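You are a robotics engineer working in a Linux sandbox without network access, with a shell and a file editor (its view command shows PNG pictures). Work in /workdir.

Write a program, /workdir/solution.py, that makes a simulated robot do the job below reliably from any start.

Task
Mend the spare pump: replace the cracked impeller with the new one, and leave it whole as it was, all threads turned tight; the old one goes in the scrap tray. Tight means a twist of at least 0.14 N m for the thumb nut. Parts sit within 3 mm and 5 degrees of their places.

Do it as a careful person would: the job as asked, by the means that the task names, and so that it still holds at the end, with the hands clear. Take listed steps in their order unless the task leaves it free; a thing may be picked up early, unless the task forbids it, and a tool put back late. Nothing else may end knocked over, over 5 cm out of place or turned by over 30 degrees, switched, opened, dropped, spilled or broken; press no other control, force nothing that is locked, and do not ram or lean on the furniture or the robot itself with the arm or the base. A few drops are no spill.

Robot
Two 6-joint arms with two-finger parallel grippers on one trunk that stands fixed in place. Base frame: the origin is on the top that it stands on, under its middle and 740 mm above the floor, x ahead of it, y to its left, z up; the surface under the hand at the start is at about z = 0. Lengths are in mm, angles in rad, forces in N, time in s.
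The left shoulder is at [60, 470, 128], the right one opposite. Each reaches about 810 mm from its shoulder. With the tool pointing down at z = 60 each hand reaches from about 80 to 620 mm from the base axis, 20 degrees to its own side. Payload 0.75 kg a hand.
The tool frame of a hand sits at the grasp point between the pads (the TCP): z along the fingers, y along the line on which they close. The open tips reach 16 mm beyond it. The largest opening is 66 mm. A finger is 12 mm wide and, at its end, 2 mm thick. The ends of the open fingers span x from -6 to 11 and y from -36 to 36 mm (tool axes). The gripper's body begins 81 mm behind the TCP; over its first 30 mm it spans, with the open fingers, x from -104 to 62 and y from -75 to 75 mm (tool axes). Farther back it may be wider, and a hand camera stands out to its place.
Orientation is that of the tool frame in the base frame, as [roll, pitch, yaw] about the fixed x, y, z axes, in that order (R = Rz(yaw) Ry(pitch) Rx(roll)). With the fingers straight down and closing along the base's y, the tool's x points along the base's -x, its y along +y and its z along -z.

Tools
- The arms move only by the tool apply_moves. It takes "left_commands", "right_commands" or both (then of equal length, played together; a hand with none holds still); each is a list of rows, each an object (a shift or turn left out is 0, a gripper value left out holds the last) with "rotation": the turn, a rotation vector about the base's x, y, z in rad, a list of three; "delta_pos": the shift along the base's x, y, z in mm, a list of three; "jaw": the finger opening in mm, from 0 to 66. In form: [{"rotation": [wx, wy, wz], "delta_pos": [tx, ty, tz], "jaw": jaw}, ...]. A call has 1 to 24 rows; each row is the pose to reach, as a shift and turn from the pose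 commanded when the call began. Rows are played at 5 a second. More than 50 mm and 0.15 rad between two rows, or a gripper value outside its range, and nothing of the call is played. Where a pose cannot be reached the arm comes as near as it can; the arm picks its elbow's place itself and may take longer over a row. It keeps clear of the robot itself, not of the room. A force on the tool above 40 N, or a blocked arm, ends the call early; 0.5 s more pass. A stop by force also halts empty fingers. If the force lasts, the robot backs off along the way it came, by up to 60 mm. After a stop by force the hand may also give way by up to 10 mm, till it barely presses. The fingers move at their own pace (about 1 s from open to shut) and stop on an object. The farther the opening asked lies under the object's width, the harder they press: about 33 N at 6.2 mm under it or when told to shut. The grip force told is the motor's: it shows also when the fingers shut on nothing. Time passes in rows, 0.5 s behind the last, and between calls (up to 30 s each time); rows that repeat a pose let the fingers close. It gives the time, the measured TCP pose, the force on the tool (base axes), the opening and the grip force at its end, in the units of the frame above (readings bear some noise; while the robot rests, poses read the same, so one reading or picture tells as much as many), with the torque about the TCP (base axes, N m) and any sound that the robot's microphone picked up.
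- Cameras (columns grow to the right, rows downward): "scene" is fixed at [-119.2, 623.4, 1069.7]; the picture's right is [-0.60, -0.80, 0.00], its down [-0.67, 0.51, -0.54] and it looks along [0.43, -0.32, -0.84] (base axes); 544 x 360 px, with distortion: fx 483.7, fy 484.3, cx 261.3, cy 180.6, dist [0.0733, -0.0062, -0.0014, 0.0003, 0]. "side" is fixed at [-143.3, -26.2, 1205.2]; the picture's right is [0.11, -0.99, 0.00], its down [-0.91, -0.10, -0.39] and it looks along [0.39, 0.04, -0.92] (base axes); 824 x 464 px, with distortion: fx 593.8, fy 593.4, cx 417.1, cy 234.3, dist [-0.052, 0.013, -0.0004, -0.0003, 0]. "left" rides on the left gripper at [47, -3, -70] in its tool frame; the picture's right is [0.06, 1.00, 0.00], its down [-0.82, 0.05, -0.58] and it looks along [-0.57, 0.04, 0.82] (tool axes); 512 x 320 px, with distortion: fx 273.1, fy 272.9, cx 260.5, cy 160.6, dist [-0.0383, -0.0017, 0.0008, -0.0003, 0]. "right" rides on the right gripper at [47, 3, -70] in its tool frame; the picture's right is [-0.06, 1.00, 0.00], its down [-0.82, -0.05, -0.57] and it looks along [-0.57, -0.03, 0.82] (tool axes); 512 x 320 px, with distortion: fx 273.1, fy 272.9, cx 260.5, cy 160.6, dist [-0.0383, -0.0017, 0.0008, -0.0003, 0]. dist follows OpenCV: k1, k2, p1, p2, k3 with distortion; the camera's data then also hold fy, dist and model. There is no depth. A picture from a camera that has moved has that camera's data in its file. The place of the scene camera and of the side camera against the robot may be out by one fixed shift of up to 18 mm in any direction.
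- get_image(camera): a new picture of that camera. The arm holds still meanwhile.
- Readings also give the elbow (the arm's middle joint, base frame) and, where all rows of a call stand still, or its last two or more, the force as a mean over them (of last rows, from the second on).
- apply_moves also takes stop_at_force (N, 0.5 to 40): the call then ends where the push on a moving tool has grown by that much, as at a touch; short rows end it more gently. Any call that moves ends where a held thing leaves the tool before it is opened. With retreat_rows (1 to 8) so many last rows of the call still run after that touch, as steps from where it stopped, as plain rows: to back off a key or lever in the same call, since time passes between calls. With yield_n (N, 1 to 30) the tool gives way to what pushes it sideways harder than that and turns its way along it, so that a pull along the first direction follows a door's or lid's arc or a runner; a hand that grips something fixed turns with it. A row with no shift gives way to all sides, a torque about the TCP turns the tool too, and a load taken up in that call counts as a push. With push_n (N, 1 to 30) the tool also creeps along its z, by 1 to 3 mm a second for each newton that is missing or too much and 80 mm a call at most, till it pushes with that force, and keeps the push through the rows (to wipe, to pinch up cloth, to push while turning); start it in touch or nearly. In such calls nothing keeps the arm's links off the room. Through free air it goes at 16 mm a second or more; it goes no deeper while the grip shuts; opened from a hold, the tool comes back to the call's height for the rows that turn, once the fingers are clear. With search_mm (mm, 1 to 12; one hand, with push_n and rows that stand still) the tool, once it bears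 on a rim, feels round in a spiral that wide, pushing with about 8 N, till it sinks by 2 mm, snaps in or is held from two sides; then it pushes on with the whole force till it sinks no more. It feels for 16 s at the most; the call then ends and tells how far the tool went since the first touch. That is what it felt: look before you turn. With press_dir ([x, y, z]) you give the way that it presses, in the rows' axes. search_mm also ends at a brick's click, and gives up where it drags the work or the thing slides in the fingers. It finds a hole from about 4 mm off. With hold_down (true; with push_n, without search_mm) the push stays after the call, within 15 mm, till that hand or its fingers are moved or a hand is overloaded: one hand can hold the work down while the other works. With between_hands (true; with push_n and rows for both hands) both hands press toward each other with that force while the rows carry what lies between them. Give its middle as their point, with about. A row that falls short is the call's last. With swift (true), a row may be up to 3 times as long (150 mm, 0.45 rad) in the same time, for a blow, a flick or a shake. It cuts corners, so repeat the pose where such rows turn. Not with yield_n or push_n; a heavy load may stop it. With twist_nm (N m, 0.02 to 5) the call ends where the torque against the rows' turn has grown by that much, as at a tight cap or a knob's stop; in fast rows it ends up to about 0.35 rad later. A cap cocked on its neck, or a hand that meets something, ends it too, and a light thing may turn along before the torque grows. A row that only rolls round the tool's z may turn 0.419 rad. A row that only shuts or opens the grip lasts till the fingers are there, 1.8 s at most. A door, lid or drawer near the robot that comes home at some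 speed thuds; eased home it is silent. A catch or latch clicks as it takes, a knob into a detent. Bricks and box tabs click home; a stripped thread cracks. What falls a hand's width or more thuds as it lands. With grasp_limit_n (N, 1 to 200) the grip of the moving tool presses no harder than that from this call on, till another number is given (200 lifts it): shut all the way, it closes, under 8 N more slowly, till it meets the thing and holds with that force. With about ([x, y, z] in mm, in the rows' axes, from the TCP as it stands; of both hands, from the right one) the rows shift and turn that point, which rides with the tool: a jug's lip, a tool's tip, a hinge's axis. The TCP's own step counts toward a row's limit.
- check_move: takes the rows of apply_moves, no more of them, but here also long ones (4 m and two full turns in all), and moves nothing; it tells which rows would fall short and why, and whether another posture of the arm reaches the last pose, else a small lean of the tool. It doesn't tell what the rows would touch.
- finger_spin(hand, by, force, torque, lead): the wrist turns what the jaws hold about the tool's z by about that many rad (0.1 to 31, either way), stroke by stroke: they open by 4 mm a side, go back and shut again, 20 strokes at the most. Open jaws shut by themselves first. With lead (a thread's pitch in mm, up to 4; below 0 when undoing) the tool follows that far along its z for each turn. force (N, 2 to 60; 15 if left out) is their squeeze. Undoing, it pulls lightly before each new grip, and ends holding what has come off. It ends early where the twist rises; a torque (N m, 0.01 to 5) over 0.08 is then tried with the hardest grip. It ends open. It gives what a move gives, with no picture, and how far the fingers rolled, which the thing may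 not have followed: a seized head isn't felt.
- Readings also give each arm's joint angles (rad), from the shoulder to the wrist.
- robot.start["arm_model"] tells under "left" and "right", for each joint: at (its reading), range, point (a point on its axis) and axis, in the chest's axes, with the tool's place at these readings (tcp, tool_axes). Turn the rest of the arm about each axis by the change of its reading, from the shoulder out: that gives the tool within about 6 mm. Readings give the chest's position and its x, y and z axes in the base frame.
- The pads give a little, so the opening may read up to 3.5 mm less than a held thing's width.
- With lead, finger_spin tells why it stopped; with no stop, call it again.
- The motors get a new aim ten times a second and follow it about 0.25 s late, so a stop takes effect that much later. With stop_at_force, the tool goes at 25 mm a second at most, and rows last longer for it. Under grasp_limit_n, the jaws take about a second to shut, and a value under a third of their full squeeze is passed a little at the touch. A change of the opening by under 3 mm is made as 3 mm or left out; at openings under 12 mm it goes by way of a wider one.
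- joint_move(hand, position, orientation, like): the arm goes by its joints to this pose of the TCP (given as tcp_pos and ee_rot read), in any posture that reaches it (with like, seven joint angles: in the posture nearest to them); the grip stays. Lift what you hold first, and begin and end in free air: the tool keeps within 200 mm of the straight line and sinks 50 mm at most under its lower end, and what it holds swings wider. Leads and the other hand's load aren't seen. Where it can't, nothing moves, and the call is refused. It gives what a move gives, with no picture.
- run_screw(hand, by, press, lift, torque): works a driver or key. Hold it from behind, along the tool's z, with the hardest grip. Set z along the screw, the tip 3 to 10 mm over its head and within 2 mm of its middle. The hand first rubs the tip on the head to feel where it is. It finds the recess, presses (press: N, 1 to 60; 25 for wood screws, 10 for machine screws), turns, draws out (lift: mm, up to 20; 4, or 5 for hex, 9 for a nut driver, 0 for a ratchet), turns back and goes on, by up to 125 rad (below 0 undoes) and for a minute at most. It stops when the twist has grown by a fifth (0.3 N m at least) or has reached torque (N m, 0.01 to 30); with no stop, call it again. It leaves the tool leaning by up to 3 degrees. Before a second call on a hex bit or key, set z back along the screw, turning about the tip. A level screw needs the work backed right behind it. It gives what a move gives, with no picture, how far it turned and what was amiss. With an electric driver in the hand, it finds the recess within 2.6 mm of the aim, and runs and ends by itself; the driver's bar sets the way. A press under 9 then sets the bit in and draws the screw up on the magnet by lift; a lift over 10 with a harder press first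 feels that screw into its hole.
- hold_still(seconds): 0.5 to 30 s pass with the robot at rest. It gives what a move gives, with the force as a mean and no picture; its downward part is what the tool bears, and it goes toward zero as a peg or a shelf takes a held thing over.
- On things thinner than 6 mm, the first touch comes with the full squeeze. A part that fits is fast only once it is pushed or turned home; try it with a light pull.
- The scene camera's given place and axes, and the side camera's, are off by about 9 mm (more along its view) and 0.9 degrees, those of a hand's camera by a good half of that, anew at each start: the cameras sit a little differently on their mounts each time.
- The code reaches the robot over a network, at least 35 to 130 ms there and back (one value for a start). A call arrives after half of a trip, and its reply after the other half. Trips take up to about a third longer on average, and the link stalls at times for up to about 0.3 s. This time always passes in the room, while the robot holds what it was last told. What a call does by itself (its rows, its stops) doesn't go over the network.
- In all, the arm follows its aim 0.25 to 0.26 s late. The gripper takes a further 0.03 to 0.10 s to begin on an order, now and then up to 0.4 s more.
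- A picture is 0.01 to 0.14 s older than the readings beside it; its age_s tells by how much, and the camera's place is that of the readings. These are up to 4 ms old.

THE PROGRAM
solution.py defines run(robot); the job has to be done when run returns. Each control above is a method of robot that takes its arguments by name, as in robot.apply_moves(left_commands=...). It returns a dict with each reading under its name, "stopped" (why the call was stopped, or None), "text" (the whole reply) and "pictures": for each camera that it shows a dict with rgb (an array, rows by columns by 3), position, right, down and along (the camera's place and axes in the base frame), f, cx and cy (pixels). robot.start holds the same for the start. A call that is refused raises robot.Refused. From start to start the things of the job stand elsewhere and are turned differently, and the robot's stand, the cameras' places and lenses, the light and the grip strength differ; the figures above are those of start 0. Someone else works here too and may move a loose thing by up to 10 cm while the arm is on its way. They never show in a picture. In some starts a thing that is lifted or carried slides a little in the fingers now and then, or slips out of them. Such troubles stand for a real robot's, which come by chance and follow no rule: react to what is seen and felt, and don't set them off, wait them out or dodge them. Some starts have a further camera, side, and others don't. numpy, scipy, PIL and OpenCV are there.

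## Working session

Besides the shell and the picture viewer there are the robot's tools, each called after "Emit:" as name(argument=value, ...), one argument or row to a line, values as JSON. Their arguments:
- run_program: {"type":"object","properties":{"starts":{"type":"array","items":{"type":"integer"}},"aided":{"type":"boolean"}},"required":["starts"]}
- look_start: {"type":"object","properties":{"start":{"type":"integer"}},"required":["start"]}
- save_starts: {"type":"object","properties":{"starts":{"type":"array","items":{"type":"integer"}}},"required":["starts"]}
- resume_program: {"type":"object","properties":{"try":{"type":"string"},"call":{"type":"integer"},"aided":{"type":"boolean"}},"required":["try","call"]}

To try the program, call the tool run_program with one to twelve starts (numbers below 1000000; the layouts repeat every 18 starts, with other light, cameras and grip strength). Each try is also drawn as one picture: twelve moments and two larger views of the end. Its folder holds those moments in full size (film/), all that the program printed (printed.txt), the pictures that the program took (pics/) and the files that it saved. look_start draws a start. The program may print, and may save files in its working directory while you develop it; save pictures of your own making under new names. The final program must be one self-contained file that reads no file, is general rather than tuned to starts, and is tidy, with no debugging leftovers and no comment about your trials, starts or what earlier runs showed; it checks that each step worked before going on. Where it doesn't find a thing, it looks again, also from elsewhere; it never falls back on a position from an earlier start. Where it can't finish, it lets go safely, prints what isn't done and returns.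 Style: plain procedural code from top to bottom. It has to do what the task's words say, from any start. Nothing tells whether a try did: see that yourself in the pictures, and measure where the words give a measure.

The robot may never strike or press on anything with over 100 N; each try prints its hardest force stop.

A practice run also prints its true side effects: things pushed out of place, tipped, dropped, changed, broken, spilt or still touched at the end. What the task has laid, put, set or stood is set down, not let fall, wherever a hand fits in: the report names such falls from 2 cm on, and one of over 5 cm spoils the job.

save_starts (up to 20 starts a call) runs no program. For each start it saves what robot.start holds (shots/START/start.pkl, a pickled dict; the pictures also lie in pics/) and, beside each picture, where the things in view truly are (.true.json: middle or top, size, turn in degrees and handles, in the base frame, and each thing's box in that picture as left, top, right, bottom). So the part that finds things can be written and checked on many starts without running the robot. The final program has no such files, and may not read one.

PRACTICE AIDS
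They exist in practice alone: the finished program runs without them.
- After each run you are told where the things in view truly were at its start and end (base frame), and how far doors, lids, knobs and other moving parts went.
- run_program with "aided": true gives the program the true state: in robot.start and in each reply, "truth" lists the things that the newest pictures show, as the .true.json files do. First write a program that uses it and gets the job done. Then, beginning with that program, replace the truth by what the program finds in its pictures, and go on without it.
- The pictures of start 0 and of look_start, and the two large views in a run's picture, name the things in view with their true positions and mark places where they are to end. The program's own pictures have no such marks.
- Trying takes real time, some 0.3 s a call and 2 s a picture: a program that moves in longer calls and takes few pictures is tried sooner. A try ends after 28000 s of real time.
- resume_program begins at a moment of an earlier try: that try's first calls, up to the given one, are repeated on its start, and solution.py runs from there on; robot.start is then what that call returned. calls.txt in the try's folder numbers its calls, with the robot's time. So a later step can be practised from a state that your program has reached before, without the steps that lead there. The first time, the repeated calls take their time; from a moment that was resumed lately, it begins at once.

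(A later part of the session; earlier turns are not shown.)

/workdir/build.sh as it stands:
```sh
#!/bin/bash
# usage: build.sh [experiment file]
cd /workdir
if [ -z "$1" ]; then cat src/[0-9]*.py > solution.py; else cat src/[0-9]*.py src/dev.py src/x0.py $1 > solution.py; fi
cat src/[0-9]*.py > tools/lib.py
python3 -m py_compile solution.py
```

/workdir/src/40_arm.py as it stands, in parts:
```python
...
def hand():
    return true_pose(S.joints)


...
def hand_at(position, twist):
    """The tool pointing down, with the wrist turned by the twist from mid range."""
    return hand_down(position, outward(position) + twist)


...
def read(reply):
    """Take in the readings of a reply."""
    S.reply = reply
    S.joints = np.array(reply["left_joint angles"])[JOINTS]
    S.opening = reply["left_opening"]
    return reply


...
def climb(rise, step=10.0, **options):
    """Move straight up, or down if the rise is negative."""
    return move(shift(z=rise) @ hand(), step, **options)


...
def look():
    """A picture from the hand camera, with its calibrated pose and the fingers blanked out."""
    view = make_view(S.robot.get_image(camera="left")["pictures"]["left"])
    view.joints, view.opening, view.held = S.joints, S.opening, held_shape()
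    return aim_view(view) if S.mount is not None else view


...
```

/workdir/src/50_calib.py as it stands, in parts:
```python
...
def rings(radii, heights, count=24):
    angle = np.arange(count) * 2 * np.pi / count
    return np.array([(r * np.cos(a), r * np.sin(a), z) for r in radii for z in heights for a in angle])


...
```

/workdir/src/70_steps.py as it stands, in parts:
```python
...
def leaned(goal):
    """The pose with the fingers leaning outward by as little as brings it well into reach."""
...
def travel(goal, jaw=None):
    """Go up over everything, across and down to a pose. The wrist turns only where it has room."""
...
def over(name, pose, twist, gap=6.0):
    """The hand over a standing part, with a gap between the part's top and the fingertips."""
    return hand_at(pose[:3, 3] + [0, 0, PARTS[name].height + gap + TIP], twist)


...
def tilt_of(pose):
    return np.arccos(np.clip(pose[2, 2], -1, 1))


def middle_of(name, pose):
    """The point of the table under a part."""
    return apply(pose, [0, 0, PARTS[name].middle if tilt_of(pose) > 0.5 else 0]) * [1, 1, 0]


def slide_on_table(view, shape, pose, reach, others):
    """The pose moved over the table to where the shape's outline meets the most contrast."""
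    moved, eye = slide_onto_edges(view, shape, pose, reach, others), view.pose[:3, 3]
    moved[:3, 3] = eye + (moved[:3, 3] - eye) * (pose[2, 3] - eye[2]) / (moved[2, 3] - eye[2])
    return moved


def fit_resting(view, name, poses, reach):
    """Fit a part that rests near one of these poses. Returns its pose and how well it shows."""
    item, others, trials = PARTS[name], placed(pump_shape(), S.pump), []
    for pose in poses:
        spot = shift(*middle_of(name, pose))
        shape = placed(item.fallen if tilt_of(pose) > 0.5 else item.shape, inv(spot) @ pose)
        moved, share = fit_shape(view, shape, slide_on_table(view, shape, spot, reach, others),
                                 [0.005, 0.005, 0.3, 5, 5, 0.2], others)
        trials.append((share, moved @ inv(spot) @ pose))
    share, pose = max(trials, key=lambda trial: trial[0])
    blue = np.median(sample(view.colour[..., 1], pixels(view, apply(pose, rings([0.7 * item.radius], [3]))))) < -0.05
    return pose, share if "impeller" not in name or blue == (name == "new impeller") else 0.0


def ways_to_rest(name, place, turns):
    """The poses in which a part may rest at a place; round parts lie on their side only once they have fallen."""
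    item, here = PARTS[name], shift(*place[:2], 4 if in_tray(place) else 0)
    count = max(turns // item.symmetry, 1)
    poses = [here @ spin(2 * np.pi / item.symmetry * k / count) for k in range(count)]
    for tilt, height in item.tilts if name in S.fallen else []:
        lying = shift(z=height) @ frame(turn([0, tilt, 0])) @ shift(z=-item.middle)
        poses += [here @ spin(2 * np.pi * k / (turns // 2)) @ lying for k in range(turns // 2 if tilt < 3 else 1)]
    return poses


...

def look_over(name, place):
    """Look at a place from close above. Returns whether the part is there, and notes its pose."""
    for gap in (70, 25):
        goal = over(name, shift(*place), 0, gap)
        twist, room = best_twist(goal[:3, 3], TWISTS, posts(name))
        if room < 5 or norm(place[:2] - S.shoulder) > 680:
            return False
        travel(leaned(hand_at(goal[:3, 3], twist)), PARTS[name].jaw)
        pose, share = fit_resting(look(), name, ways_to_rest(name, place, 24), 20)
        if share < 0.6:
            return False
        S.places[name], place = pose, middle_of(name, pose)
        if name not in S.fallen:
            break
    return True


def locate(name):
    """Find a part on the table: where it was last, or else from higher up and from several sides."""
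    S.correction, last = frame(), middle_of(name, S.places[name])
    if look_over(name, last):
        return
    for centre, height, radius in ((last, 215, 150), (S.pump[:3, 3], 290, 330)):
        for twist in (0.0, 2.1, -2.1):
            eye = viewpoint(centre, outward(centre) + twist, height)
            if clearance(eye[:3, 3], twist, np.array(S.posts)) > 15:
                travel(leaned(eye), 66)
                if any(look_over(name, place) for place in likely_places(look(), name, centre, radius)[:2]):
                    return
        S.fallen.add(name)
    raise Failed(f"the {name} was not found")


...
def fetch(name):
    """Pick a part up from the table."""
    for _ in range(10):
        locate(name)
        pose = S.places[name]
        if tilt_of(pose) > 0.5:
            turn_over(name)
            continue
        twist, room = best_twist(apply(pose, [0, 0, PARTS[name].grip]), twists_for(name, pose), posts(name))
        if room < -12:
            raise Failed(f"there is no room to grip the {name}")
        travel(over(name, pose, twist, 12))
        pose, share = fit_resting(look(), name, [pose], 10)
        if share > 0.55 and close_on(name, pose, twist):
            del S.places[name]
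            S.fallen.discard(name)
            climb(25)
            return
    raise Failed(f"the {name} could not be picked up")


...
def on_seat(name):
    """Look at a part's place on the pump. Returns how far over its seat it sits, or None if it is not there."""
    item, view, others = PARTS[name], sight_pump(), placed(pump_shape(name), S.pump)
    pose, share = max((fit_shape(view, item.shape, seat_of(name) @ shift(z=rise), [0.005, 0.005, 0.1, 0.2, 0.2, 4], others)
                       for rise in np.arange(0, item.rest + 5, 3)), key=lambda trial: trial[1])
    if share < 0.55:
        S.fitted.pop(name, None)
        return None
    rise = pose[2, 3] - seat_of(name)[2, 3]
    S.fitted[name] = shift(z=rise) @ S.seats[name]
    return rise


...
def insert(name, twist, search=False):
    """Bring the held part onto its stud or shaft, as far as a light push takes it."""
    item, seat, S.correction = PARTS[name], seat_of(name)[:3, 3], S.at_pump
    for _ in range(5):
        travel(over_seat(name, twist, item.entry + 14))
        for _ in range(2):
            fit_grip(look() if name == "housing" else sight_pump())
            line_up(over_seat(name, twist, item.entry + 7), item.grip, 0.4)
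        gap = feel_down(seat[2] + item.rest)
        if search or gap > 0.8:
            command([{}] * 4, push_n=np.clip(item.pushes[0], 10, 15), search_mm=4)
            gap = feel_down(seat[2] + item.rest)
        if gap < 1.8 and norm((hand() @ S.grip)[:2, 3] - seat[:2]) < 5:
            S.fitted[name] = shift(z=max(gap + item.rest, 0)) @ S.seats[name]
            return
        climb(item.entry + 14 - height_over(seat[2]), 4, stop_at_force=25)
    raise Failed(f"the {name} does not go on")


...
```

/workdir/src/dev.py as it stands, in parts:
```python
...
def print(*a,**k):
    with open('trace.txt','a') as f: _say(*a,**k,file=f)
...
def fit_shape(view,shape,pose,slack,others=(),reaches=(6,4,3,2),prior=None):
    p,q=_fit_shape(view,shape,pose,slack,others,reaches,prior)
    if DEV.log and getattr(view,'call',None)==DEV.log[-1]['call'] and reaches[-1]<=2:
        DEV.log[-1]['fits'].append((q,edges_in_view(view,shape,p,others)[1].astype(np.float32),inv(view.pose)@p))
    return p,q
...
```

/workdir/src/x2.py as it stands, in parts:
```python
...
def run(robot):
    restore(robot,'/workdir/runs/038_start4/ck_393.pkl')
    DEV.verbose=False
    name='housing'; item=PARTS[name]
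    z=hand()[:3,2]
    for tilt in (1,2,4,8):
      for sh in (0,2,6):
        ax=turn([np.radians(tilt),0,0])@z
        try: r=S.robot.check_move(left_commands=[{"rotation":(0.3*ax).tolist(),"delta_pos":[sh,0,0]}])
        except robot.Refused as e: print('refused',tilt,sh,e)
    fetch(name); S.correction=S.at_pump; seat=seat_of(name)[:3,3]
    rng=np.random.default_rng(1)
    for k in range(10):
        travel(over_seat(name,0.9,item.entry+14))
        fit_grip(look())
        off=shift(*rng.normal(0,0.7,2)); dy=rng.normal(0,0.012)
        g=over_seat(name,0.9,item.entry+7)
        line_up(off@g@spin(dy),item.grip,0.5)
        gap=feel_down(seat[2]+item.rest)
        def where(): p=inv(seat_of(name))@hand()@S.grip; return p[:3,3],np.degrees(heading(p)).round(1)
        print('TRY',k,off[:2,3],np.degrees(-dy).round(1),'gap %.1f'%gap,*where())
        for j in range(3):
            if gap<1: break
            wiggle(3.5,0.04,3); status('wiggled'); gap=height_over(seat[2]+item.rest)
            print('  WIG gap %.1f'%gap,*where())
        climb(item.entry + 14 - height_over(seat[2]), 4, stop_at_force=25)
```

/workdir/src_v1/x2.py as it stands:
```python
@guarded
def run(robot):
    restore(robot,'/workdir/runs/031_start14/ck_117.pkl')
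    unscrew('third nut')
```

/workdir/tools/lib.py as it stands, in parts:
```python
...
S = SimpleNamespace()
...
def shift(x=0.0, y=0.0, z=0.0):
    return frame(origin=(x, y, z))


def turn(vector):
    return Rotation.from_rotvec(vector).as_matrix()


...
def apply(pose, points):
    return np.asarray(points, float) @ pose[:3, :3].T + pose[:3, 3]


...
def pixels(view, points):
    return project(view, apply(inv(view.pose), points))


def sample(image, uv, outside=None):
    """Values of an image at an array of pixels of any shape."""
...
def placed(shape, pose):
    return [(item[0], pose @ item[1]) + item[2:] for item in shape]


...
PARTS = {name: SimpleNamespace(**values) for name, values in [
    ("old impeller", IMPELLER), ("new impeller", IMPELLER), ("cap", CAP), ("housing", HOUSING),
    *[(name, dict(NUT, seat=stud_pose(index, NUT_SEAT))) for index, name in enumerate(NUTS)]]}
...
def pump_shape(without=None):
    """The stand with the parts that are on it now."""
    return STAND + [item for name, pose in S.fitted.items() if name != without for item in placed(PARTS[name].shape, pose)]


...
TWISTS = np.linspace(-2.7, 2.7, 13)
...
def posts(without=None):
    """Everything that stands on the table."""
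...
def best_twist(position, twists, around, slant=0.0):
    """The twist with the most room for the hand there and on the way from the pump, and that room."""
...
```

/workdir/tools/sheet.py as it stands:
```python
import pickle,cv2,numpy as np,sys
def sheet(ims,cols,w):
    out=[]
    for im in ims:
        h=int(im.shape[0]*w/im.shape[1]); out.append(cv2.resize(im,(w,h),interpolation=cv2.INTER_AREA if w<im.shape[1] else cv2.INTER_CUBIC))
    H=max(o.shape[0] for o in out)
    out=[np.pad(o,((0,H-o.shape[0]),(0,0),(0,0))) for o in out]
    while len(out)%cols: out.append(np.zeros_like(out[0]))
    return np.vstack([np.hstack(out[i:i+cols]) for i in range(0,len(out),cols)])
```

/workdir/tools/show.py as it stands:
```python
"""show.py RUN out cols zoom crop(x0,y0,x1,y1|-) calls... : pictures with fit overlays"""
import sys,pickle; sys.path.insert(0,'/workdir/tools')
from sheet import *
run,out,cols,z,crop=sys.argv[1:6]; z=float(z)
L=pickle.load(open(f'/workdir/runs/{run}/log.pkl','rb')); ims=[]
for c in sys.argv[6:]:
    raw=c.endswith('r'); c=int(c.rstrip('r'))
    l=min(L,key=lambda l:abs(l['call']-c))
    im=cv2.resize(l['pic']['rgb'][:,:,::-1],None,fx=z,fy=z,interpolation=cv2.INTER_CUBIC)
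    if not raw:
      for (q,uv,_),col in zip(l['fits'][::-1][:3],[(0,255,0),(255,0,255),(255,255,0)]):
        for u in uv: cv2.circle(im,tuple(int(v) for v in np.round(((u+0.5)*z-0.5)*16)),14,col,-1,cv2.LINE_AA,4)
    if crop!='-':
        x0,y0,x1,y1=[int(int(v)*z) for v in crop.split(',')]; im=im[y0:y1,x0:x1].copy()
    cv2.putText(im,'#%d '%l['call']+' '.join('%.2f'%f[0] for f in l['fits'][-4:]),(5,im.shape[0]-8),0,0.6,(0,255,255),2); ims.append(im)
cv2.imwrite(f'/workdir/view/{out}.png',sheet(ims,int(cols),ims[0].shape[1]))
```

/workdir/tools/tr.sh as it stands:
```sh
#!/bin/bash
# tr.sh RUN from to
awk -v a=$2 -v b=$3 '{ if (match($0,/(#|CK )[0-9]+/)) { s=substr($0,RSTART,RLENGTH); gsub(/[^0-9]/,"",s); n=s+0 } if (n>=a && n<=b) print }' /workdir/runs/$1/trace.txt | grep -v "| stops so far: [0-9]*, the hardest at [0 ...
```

```bash
cd /workdir && tools/tr.sh 039_start4 0 1000 200 | grep -v "line_up\|fit_resting"
```

```text
 #394 check_move | every row is in reach
 #395 check_move | every row is in reach
 #396 check_move | every row is in reach
 #397 check_move | every row is in reach
 #398 check_move | every row is in reach
 #399 check_move | every row is in reach
 #400 check_move | every row is in reach
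 #401 check_move | every row is in reach
 #402 check_move | every row is in reach
 #403 check_move | every row is in reach
 #404 check_move | every row is in reach
 #405 check_move | every row is in reach
 #411 t640 roll(0.78,) hand [-197.45 10.61 176.92] lean [-0.23 1.07] yaw-86.0 F [-0.5, 1.7, -0.8] Tz 0.0 jaw 37.6 lead [ 2. -1.6 2.4]
 #421 t652 lower_to(63.37,) 1.0 hand [-196.53 8.57 63.1 ] lean [ 0.01 -0.03] yaw-86.0 F [-0.7, -0.6, 2.5] Tz 0.02 jaw 37.6 lead [ 1.2 -1.6 -2.6]
 #422 t653 grasp() 1.0 hand [-196.87 8.07 62.22] lean [-0.09 -0.14] yaw-86.1 F [-1.1, -1.9, 6.1] Tz -0.01 jaw 22.6 lead [ 1.6 -1.1 -1.8]
 #425 t658 roll(-1.99,) hand [-195.6 12.34 236.26] lean [ 0.28 -0.83] yaw27.7 F [-0.4, -1.7, -0.8] Tz -0.02 jaw 22.6 lead [1.2 0.3 4.4]
 #428 fit_grip share 0.83 [ 0.91 0.13 61.95] tilt [ 0.04 -0.12] yaw -119.3
 #432 t667 feel_down(84.5,) 47.8 hand [ 1.47 -0.32 194.27] lean [ 0.03 -0.37] yaw59.7 F [1.2, -5.9, 11.4] Tz 0.02 jaw 22.6 lead [ 2.4 2. -2.9]
TRY 0 [0.24 0.58] -0.2 gap 47.8 [ 0.94 -1.45 49.33] -0.1
 #433 t673 wiggled hand [ 2.17 2.33 194.05] lean [ 0.27 -0.1 ] yaw59.2 F [-0.3, -0.3, 4.5] Tz -0.01 jaw 22.6 lead [0. 0. 0.]
 WIG gap 47.6 [ 1.9 1.51 49.1 ] -0.6
 #434 t678 wiggled hand [ 3.88 3.12 185.77] lean [0.13 0.15] yaw59.4 F [0.4, 0.1, 0.8] Tz -0.05 jaw 22.6 lead [0. 0. 0.]
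 WIG gap 39.3 [ 3.45 2.55 40.82] -0.4
 #435 t684 wiggled hand [ 5.87 4.54 167.01] lean [0.18 0.17] yaw58.7 F [0.1, 1.7, 7.6] Tz -0.13 jaw 22.6 lead [0. 0. 0.]
 WIG gap 20.6 [ 5.48 4.02 22.06] -1.1
 #438 fit_grip share 0.45 [ 0.91 0.13 61.95] tilt [ 0.04 -0.12] yaw -119.3
 #450 t706 feel_down(84.5,) 21.1 hand [ 2.91 5.2 167.55] lean [0.27 0.23] yaw59.4 F [-1.5, 2.9, 9.8] Tz -0.01 jaw 22.6 lead [-0.6 -3.2 -1.2]
TRY 1 [-0.91 0.63] -0.3 gap 21.1 [ 2.64 4.73 22.6 ] -0.4
 #451 t711 wiggled hand [ 2.33 5.02 167.84] lean [0.1 0.2] yaw58.6 F [-2.0, 3.1, 9.3] Tz -0.11 jaw 22.6 lead [0. 0. 0.]
 WIG gap 21.4 [ 1.86 4.52 22.89] -1.2
 #452 t716 wiggled hand [ 4.66 5.2 166.96] lean [0.51 0.04] yaw58.3 F [0.4, 2.8, 9.0] Tz -0.24 jaw 22.6 lead [0. 0. 0.]
 WIG gap 20.5 [ 4.64 4.53 22.01] -1.5
 #453 t722 wiggled hand [ 3.82 5.85 167.11] lean [0.36 0.08] yaw58.2 F [-0.4, 3.6, 10.0] Tz -0.2 jaw 22.4 lead [0. 0. 0.]
 WIG gap 20.7 [ 3.63 5.24 22.16] -1.6
 #456 fit_grip share 0.24 [ 0.91 0.13 61.95] tilt [ 0.04 -0.12] yaw -119.3
 #468 t743 feel_down(84.5,) 20.3 hand [ 2. 6.7 166.69] lean [ 0.66 -0.67] yaw59.2 F [-0.9, 3.9, 14.0] Tz -0.1 jaw 22.4 lead [ 0.6 -5.2 -8.9]
TRY 2 [-0.38 0.41] -0.3 gap 20.3 [ 2.16 5.26 21.76] -0.6
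 #469 t748 wiggled hand [ 1.6 6.74 166.71] lean [ 0.99 -0.81] yaw58.2 F [-1.5, 4.3, 8.2] Tz -0.16 jaw 22.4 lead [0. 0. 0.]
 WIG gap 20.3 [ 2.1 5.17 21.77] -1.6
 #470 t754 wiggled hand [ 1.74 7.19 166.11] lean [ 0.87 -0.82] yaw58.6 F [-0.2, 4.1, 6.4] Tz -0.16 jaw 22.4 lead [0. 0. 0.]
 WIG gap 19.7 [ 2.11 5.61 21.18] -1.2
 #471 t759 wiggled hand [ 1.47 7.64 165.51] lean [ 0.81 -0.72] yaw58.2 F [-2.3, 7.5, 7.3] Tz -0.25 jaw 22.4 lead [0. 0. 0.]
 WIG gap 19.1 [ 1.78 6.17 20.58] -1.6
 #474 fit_grip share 0.35 [ 0.91 0.13 61.95] tilt [ 0.04 -0.12] yaw -119.3
 #486 t781 feel_down(84.5,) 22.0 hand [ 1.79 3.48 168.5 ] lean [0.35 0.33] yaw59.2 F [-1.2, 2.9, 8.7] Tz -0.06 jaw 22.6 lead [ 1.8 -2.2 -1.6]
TRY 3 [0.21 0.02] -0.4 gap 22.0 [ 1.59 3.12 23.55] -0.7
 #487 t787 wiggled hand [ 3.42 3.64 167.76] lean [0.37 0.28] yaw58.1 F [0.5, 4.1, 9.4] Tz -0.18 jaw 22.6 lead [0. 0. 0.]
 WIG gap 21.3 [ 3.24 3.25 22.8 ] -1.8
 #488 t792 wiggled hand [ 3.61 4.09 167.48] lean [0.61 0.09] yaw57.9 F [0.5, 3.5, 9.7] Tz -0.23 jaw 22.4 lead [0. 0. 0.]
 WIG gap 21.0 [ 3.68 3.49 22.53] -1.9
 #489 t797 wiggled hand [ 4.9 3.36 167.76] lean [0.61 0.09] yaw58.0 F [2.3, 1.7, 10.6] Tz -0.26 jaw 22.4 lead [0. 0. 0.]
 WIG gap 21.3 [ 4.98 2.76 22.81] -1.8
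 #492 fit_grip share 0.25 [ 0.91 0.13 61.95] tilt [ 0.04 -0.12] yaw -119.3
 #504 t819 feel_down(84.5,) 21.1 hand [ 1.95 5.37 167.5 ] lean [ 0.67 -0.47] yaw59.8 F [-1.5, 5.5, 16.5] Tz -0.06 jaw 22.4 lead [-0. -3.5 -9.3]
TRY 4 [-0.52 -0.11] 0.3 gap 21.1 [ 2.12 4.14 22.56] -0.0
 #505 t824 wiggled hand [ 1.05 5.44 166.76] lean [ 0.53 -0.22] yaw58.8 F [-1.2, 4.8, 8.3] Tz -0.14 jaw 22.4 lead [0. 0. 0.]
 WIG gap 20.3 [ 1.05 4.49 21.81] -1.1
 #506 t830 wiggled hand [ 1.21 5.16 167.5 ] lean [ 0.64 -0.42] yaw58.7 F [-0.7, 4.2, 11.8] Tz -0.16 jaw 22.4 lead [0. 0. 0.]
 WIG gap 21.1 [ 1.34 4. 22.56] -1.2
 #507 t835 wiggled hand [ 1.5 5.45 167.07] lean [ 0.82 -0.52] yaw58.6 F [-1.8, 6.3, 6.8] Tz -0.26 jaw 22.4 lead [0. 0. 0.]
 WIG gap 20.6 [ 1.82 4.2 22.13] -1.2
 #510 fit_grip share 0.19 [ 0.91 0.13 61.95] tilt [ 0.04 -0.12] yaw -119.3
 #520 t854 feel_down(84.5,) 21.0 hand [ 5.09 4.97 167.49] lean [0.86 0.23] yaw59.7 F [2.1, 1.1, 10.6] Tz -0.12 jaw 22.4 lead [-2. -3.4 -2.1]
TRY 5 [0.42 0.03] 0.2 gap 21.0 [ 5.45 4.51 22.54] -0.1
 #521 t859 wiggled hand [ 1.53 5.1 166.38] lean [0.47 0.47] yaw58.7 F [-0.9, 4.0, 7.4] Tz -0.13 jaw 22.4 lead [0. 0. 0.]
 WIG gap 19.9 [ 1.45 4.9 21.42] -1.1
 #522 t864 wiggled hand [ 1.12 5.42 167.12] lean [0.42 0.44] yaw58.9 F [-2.1, 5.3, 8.6] Tz -0.21 jaw 22.4 lead [0. 0. 0.]
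 WIG gap 20.7 [ 0.99 5.18 22.16] -0.9
 #523 t870 wiggled hand [ 2.47 6.04 166.97] lean [0.53 0.24] yaw59.0 F [-1.0, 5.9, 6.6] Tz -0.17 jaw 22.4 lead [0. 0. 0.]
 WIG gap 20.5 [ 2.47 5.59 22.02] -0.9
 #526 fit_grip share 0.25 [ 0.91 0.13 61.95] tilt [ 0.04 -0.12] yaw -119.3
 #538 t891 feel_down(84.5,) 20.3 hand [ 2.03 6.01 166.76] lean [ 0.63 -0.16] yaw59.8 F [-2.1, 5.8, 15.4] Tz -0.08 jaw 22.4 lead [-0.3 -4.5 -8.7]
TRY 6 [-0.55 -0.18] -0.0 gap 20.3 [ 2.15 5.12 21.81] 0.0
 #539 t896 wiggled hand [ 0.46 5.69 166.31] lean [ 0.46 -0.33] yaw58.3 F [-1.5, 6.7, 7.0] Tz -0.27 jaw 22.4 lead [0. 0. 0.]
 WIG gap 19.9 [ 0.38 4.63 21.37] -1.6
 #540 t902 wiggled hand [ 0.46 5.69 166.31] lean [ 0.46 -0.33] yaw58.3 F [-1.3, 3.8, 10.3] Tz -0.14 jaw 22.4 lead [0. 0. 0.]
 WIG gap 19.9 [ 0.38 4.63 21.37] -1.6
 #541 t907 wiggled hand [ 1.93 6.09 166.17] lean [ 0.43 -0.27] yaw58.4 F [-1.0, 3.5, 7.2] Tz -0.16 jaw 22.4 lead [0. 0. 0.]
 WIG gap 19.7 [ 1.83 5.09 21.22] -1.4
 #544 fit_grip share 0.23 [ 0.91 0.13 61.95] tilt [ 0.04 -0.12] yaw -119.3
 #557 t930 feel_down(84.5,) 20.3 hand [ 1.43 6.35 166.7 ] lean [ 0.95 -0.51] yaw59.0 F [-0.2, 3.7, 13.7] Tz -0.08 jaw 22.4 lead [ 1.2 -4. -10. ]
TRY 7 [-0.19 0.91] -0.7 gap 20.3 [ 1.89 5.09 21.76] -0.8
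 #558 t936 wiggled hand [ 0.45 5.69 165.95] lean [ 0.6 -0.58] yaw57.8 F [-1.5, 5.0, 8.3] Tz -0.17 jaw 22.4 lead [0. 0. 0.]
 WIG gap 19.5 [ 0.53 4.37 21.01] -2.0
 #559 t941 wiggled hand [ 1.77 6.46 165.96] lean [ 0.8 -0.46] yaw57.8 F [1.5, 2.5, 8.0] Tz -0.26 jaw 22.4 lead [0. 0. 0.]
 WIG gap 19.5 [ 2.05 5.26 21.02] -2.1
 #560 t946 wiggled hand [ 1.41 6.3 166.17] lean [ 0.64 -0.42] yaw57.9 F [0.5, 2.4, 8.0] Tz -0.15 jaw 22.4 lead [0. 0. 0.]
 WIG gap 19.7 [ 1.52 5.15 21.23] -1.9
 #563 fit_grip share 0.25 [ 0.91 0.13 61.95] tilt [ 0.04 -0.12] yaw -119.3
 #573 t964 feel_down(84.5,) 20.1 hand [ 2. 5.37 166.53] lean [0.5 0.29] yaw59.7 F [-2.6, 5.7, 14.7] Tz -0.07 jaw 22.4 lead [-1.6 -5.3 -4.8]
TRY 8 [-1.9 -1.32] 0.1 gap 20.1 [ 1.98 4.97 21.58] -0.1
 #574 t970 wiggled hand [ 0.82 5.15 166.52] lean [0.35 0.33] yaw58.6 F [-2.1, 5.7, 8.5] Tz -0.1 jaw 22.4 lead [0. 0. 0.]
 WIG gap 20.1 [ 0.62 4.8 21.57] -1.2
 #575 t975 wiggled hand [ 4.15 4.32 166.39] lean [0.84 0.02] yaw58.6 F [3.0, 1.8, 11.4] Tz -0.24 jaw 22.4 lead [0. 0. 0.]
 WIG gap 19.9 [ 4.49 3.65 21.44] -1.3
 #576 t981 wiggled hand [ 3.72 5.06 166.24] lean [0.82 0.07] yaw58.3 F [1.0, 3.1, 11.1] Tz -0.29 jaw 22.4 lead [0. 0. 0.]
 WIG gap 19.8 [ 4.02 4.44 21.29] -1.5
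 #579 fit_grip share 0.21 [ 0.91 0.13 61.95] tilt [ 0.04 -0.12] yaw -119.3
 #590 t1000 feel_down(84.5,) 20.3 hand [ 1.25 5.1 166.76] lean [ 0.58 -0.32] yaw59.7 F [0.1, 4.1, 8.2] Tz -0.09 jaw 22.4 lead [ 1.1 -3.8 -4.8]
TRY 9 [-0.3 0.15] -0.1 gap 20.3 [ 1.33 4.03 21.81] -0.1
 #591 t1006 wiggled hand [ 2.33 5.49 166.76] lean [ 0.71 -0.31] yaw58.2 F [0.3, 2.6, 10.7] Tz -0.21 jaw 22.4 lead [0. 0. 0.]
 WIG gap 20.3 [ 2.53 4.45 21.82] -1.6
 #592 t1011 wiggled hand [ 4.01 4.86 166.79] lean [ 1.01 -0.61] yaw58.0 F [0.9, 2.6, 11.5] Tz -0.23 jaw 22.4 lead [0. 0. 0.]
 WIG gap 20.4 [ 4.53 3.51 21.85] -1.8
 #593 t1017 wiggled hand [ 3.41 5.11 166.19] lean [ 0.85 -0.56] yaw58.2 F [1.4, 2.6, 12.2] Tz -0.25 jaw 22.4 lead [0. 0. 0.]
 WIG gap 19.8 [ 3.77 3.8 21.25] -1.7
```

```bash
cd /workdir && python3 tools/show.py 039_start4 out 2 1.3 - 409 415 428 438; tools/tr.sh 038_start4 200 236 200
```

```text
 #202 t367 feel_down(0.0,) 0.7 hand [-50.94 139.83 23.1 ] lean [-0.4 1.47] yaw100.2 F [-1.4, 3.1, 13.6] Tz 0.07 jaw 19.8 lead [-0.2 -0.5 -7. ]
 #206 fit_resting third nut share 0.42 [192.21 284.78 -0. ] moved [-0.78 0.37 -0. ] tilt 0 yaw 98.5
CK 206 == pull_off housing 
 #208 t374 roll(1.8,) hand [-53.19 142.68 185.07] lean [-0.97 0.79] yaw-1.9 F [-0.8, 2.4, -1.6] Tz 0.01 jaw 30.8 lead [ 2.8 -2.6 -0.9]
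 #210 pump fit 0.88 [ 0.22 0.38 -0.04] [-0.88 1.54 0.08]
 #215 t385 line_up() hand [ 0.08 -0.14 172.64] lean [ 0.16 -0.1 ] yaw-9.1 F [2.5, -4.5, 1.3] Tz 0.01 jaw 37.8 lead [1.1 1.9 1.8]
 #218 t388 lower_to(146.0,) 1.0 hand [ 0.37 1.66 145.83] lean [ 0.62 -0.7 ] yaw-9.6 F [0.6, -1.9, 2.5] Tz 0.02 jaw 37.8 lead [ 0.6 0.1 -3.9]
 #219 t390 grasp() 1.0 hand [ -0.3 0.57 144.4 ] lean [ 0.66 -1. ] yaw-9.7 F [0.0, -2.8, 5.6] Tz 0.05 jaw 22.6 lead [ 1.3 1.2 -2.5]
 #223 fit_grip share 0.81 [-0.37 0.39 61.38] tilt [ 0.44 -0.47] yaw 170.8
CK 223 == park housing
 #231 t408 feel_down(0.0,) 0.4 hand [-195.43 4.55 61.79] lean [-0.74 -0.51] yaw-40.9 F [-0.8, 1.6, 10.0] Tz 0.05 jaw 22.6 lead [ 0.1 0.4 -7.6]
 #235 fit_resting housing share 0.85 [ 44.55 155.02 0.37] moved [-1.87 4.24 0. ] tilt 0 yaw -31.2
CK 235 == pull_off cap 
```

View /workdir/view/out.png

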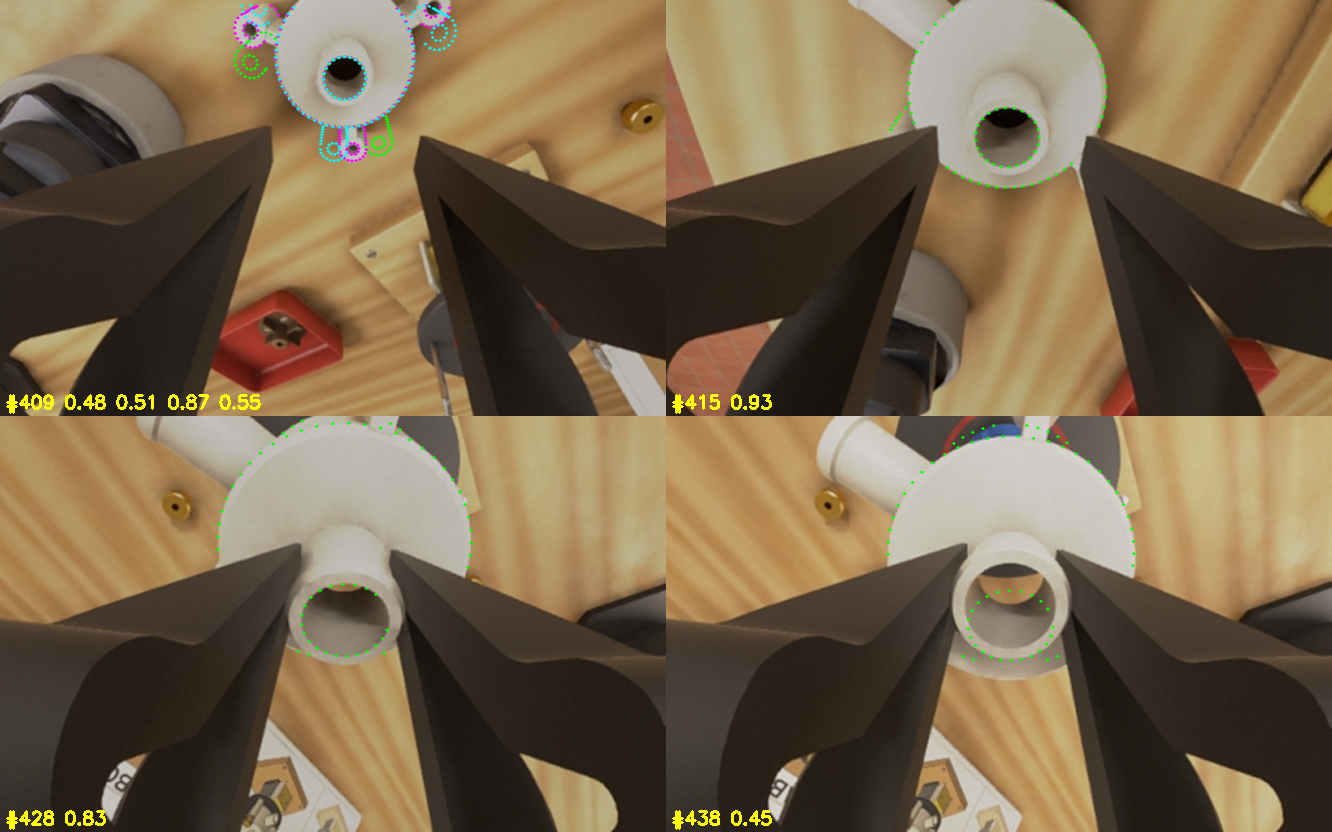

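View /workdir/runs/039_start4/film.png

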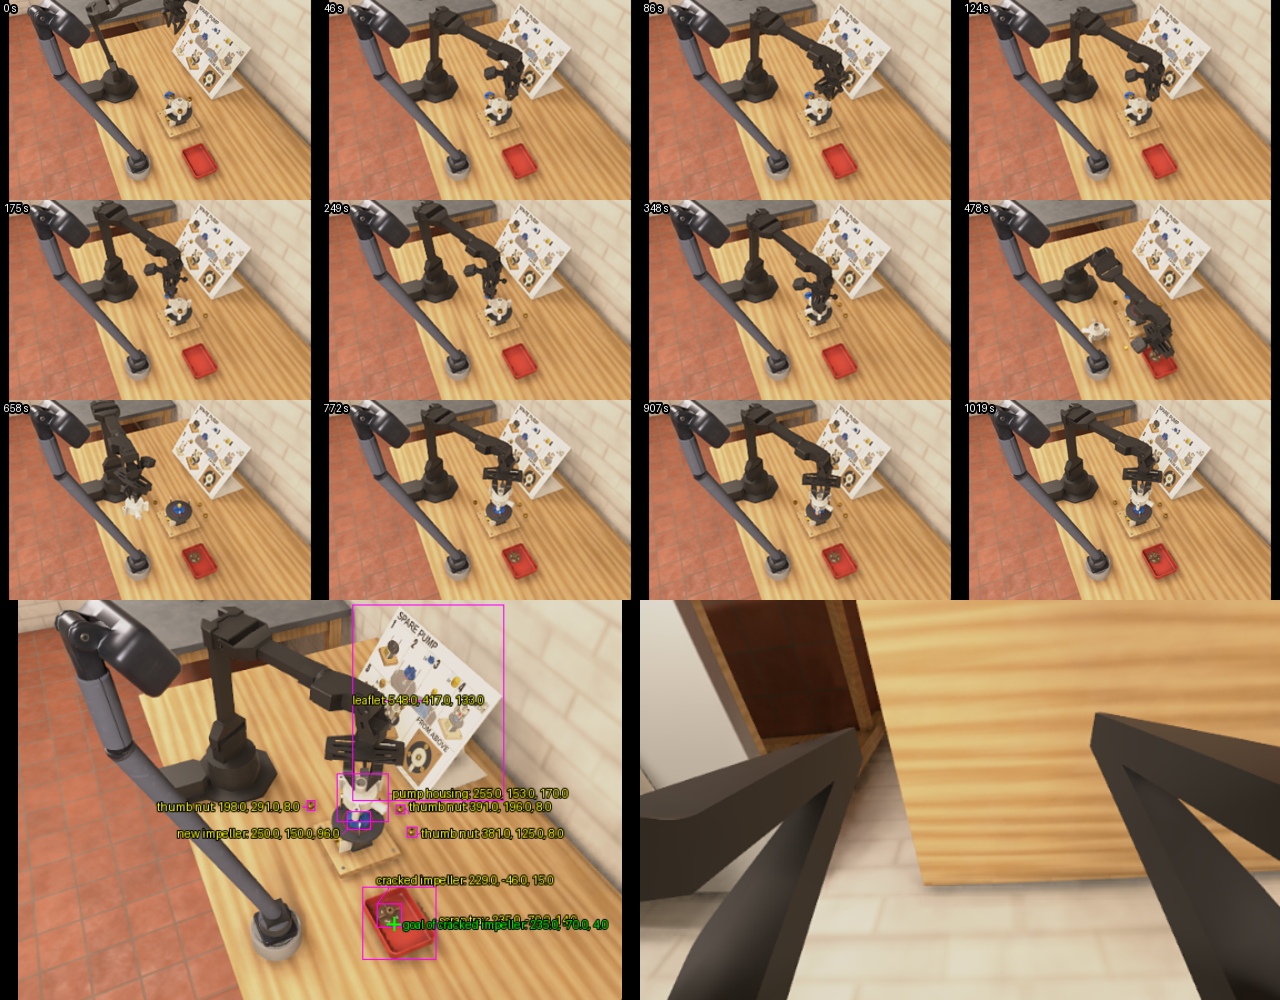

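```bash
cd /workdir && python3 - <<'EOF'
p='src/70_steps.py'; s=open(p).read()
old=s[s.index('def fit_resting('):s.index('def ways_to_rest')]
new='''def colours_agree(view, name, pose):
    """Whether only the new impeller shows blue, and whether the housing's outlet shows as pale as its top."""
    def colour(points):
        uv = pixels(view, apply(pose, points))
        seen = sample(view.blind, uv, 1) < 0.1
        return np.median(sample(view.colour, uv)[seen], 0) if seen.mean() > 0.3 else None

    if "impeller" in name:
        disc = colour(rings([18], [3]))
        return disc is not None and (disc[1] < -0.05) == (name == "new impeller")
    if name == "housing":
        top, outlet = colour(rings([28], [39])), colour([(-x, y, 27) for x in (48, 52, 56) for y in (-3, 0, 3)])
        return top is None or outlet is None or bool(np.all(np.abs(outlet - top)[:2] < [0.45, 0.2]))
    return True


def fit_resting(view, name, poses, reach):
    """Fit a part that rests near one of these poses. Returns its pose and how well it shows."""
    item, others, trials = PARTS[name], placed(pump_shape(), S.pump), []
    for pose in poses:
        spot = shift(*middle_of(name, pose))
        shape = placed(item.fallen if tilt_of(pose) > 0.5 else item.shape, inv(spot) @ pose)
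        moved, share = fit_shape(view, shape, slide_on_table(view, shape, spot, reach, others),
                                 [0.005, 0.005, 0.3, 5, 5, 0.2], others)
        pose = moved @ inv(spot) @ pose
        trials.append((pose, share * colours_agree(view, name, pose)))
    return max(trials, key=lambda trial: trial[1])


'''
s=s.replace(old,new)
old=s[s.index('def look_over('):s.index('def locate(')]
new='''def look_over(name, place):
    """Look at a place from close above, with all of the part in view. Returns whether it is there, and notes its pose."""
    back = PARTS[name].radius - 8
    for gap in (70 + 0.4 * back, 25):
        position = over(name, shift(*place), 0, gap)[:3, 3]
        twist, room = best_twist(position, TWISTS, posts(name) + [0, 0, back, 0])
        if room < 0 or norm(place[:2] - S.shoulder) > 680:
            return False
        travel(leaned(hand_at(position, twist) @ shift(back)), 66 if gap > 50 else PARTS[name].jaw)
        pose, share = fit_resting(look(), name, ways_to_rest(name, place, 24), 20)
        if share < 0.6:
            return False
        S.places[name], place = pose, middle_of(name, pose)
        if name not in S.fallen or not PARTS[name].tilts:
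            break
    return True


'''
s=s.replace(old,new)
s=s.replace("travel(over(name, pose, twist, 12))","travel(over(name, pose, twist, 12), PARTS[name].jaw)")
s=s.replace("if gap < 1.8 and norm((hand() @ S.grip)[:2, 3] - seat[:2]) < 5:","if gap < 1.8 and norm((hand() @ S.grip)[:2, 3] - seat[:2]) < 4 + 0.1 * item.radius:")
s=s.replace("""    if share < 0.55:
        S.fitted.pop(name, None)""","""    if share < 0.55 or not colours_agree(view, name, pose):
        S.fitted.pop(name, None)""")
open(p,'w').write(s)
p='src/x2.py'; s=open(p).read()
old=s[s.index("    z=hand()[:3,2]"):s.index("    fetch(name)")]
s=s.replace(old,'''    climb(60)
    for tilt,sh in ((1,0),(2,0),(4,0),(8,0),(16,0),(0,1),(0,3),(0,8)):
        ax=turn([np.radians(tilt),0,0])@hand()[:3,2]
        try: read(S.robot.apply_moves(left_commands=[{"rotation":(0.3*ax).tolist(),"delta_pos":[sh,0,0]},{}])); print('ok',tilt,sh)
        except robot.Refused as e: print('refused',tilt,sh,e)
''')
open(p,'w').write(s)
EOF
./build.sh src/x2.py; cat tools/t_nut.py | head -30
```

```text
import sys,pickle; sys.path.insert(0,'/workdir/tools')
import lib
from lib import *
np.set_printoptions(precision=2,suppress=True,linewidth=200)
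L=pickle.load(open('/workdir/runs/032_start13/log.pkl','rb'))
st,_=pickle.load(open('/workdir/runs/031_start13/ck_598.pkl','rb'))
old=lib.edge_offsets
def lin(view, uv, normal, reach):
    steps = np.arange(-reach - 1.5, reach + 1.51, 0.5)
    line = uv[:, None] + normal[:, None] * steps[:, None]
    aside = (normal[:, ::-1] * [1, -1])[:, None]
    profile = np.mean([sample(view.rgb, line + k * aside) for k in (-1, 0, 1)], 0)
    profile = (profile / profile.mean(1)[:, None]) @ np.array([[1/3,1,-.5],[1/3,0,1],[1/3,-1,-.5]])
    slope = norm(profile[:, 4:] - profile[:, :-4], axis=2) / 2
    before, here, after = slope[:, :-2], slope[:, 1:-1], slope[:, 2:]
    peak = (here >= before) & (here > after) & (here > 0.03) & (here > 0.3 * slope.max(1)[:, None])
    offset = steps[3:-3] + 0.25 * (before - after) / np.minimum(before - 2 * here + after, -1e-9)
    return np.where(peak, offset, np.inf)
for op in (old,):
  lib.edge_offsets=op; E=[]
  for l in L:
    if len(l['fits'])<2 or l['call']<620: continue
    vars(S).update(st); vars(S).update(l['state'])
    v=make_view(l['pic']); v.rgb=cv2.GaussianBlur(l['pic']['rgb'].astype(np.float32),(0,0),0.6)+25
    v.joints,v.opening=S.joints,S.opening; aim_view(v)
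    for k in range(3):
        pose,share=fit_pump(v,S.pump,0.004,2.0,6,held_shape()); S.correction=S.pump@inv(pose)@S.correction; aim_view(v)
        fit_grip(v)
    est=apply(inv(S.pump)@hand()@S.grip,[0,0,8])+[150,150,0]
    t=min([t for t in l['truth'] if 'nut' in t['name']],key=lambda t:norm(t['centre']-est))
```

Emit:
resume_program(
  try="038_start4",
  call=393,
)

```text
start 4: the program ran to its end; ended at 960 s after 176 calls; force stops 0; side effects: wp housing is still touched; picture: runs/040_start4/film.png
truly, at the start (base frame, mm): new impeller middle [284.0, 312.0, 11.0], turned 168.0 degrees; pump housing middle [245.0, 150.0, 117.0], turned -90.0 degrees; thumb nut middle [298.0, 150.0, 132.0], turned -90.0 degrees; thumb nut middle [230.0, 194.0, 132.0], turned -90.0 degrees; thumb nut middle [230.0, 106.0, 132.0], turned -90.0 degrees; scrap top [235.0, -70.0, 4.0], turned -90.0 degrees; leaflet middle [548.0, 417.0, 133.0], turned -88.0 degrees
truly, at the end (base frame, mm): new impeller middle [250.0, 150.0, 96.0], turned 0.0 degrees; pump housing middle [243.0, 148.0, 176.0], turned -87.0 degrees; shaft cap middle [250.0, 150.0, 114.0], turned -86.0 degrees; thumb nut middle [381.0, 125.0, 8.0], turned 138.0 degrees; thumb nut middle [391.0, 196.0, 8.0], turned -173.0 degrees; thumb nut middle [198.0, 291.0, 8.0], turned -72.0 degrees; cracked impeller middle [229.0, -46.0, 15.0], turned 94.0 degrees; scrap top [235.0, -70.0, 4.0], turned -90.0 degrees; scrap tray middle [235.0, -70.0, 14.0], turned -90.0 degrees; leaflet middle [548.0, 417.0, 133.0], turned -88.0 degrees
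```

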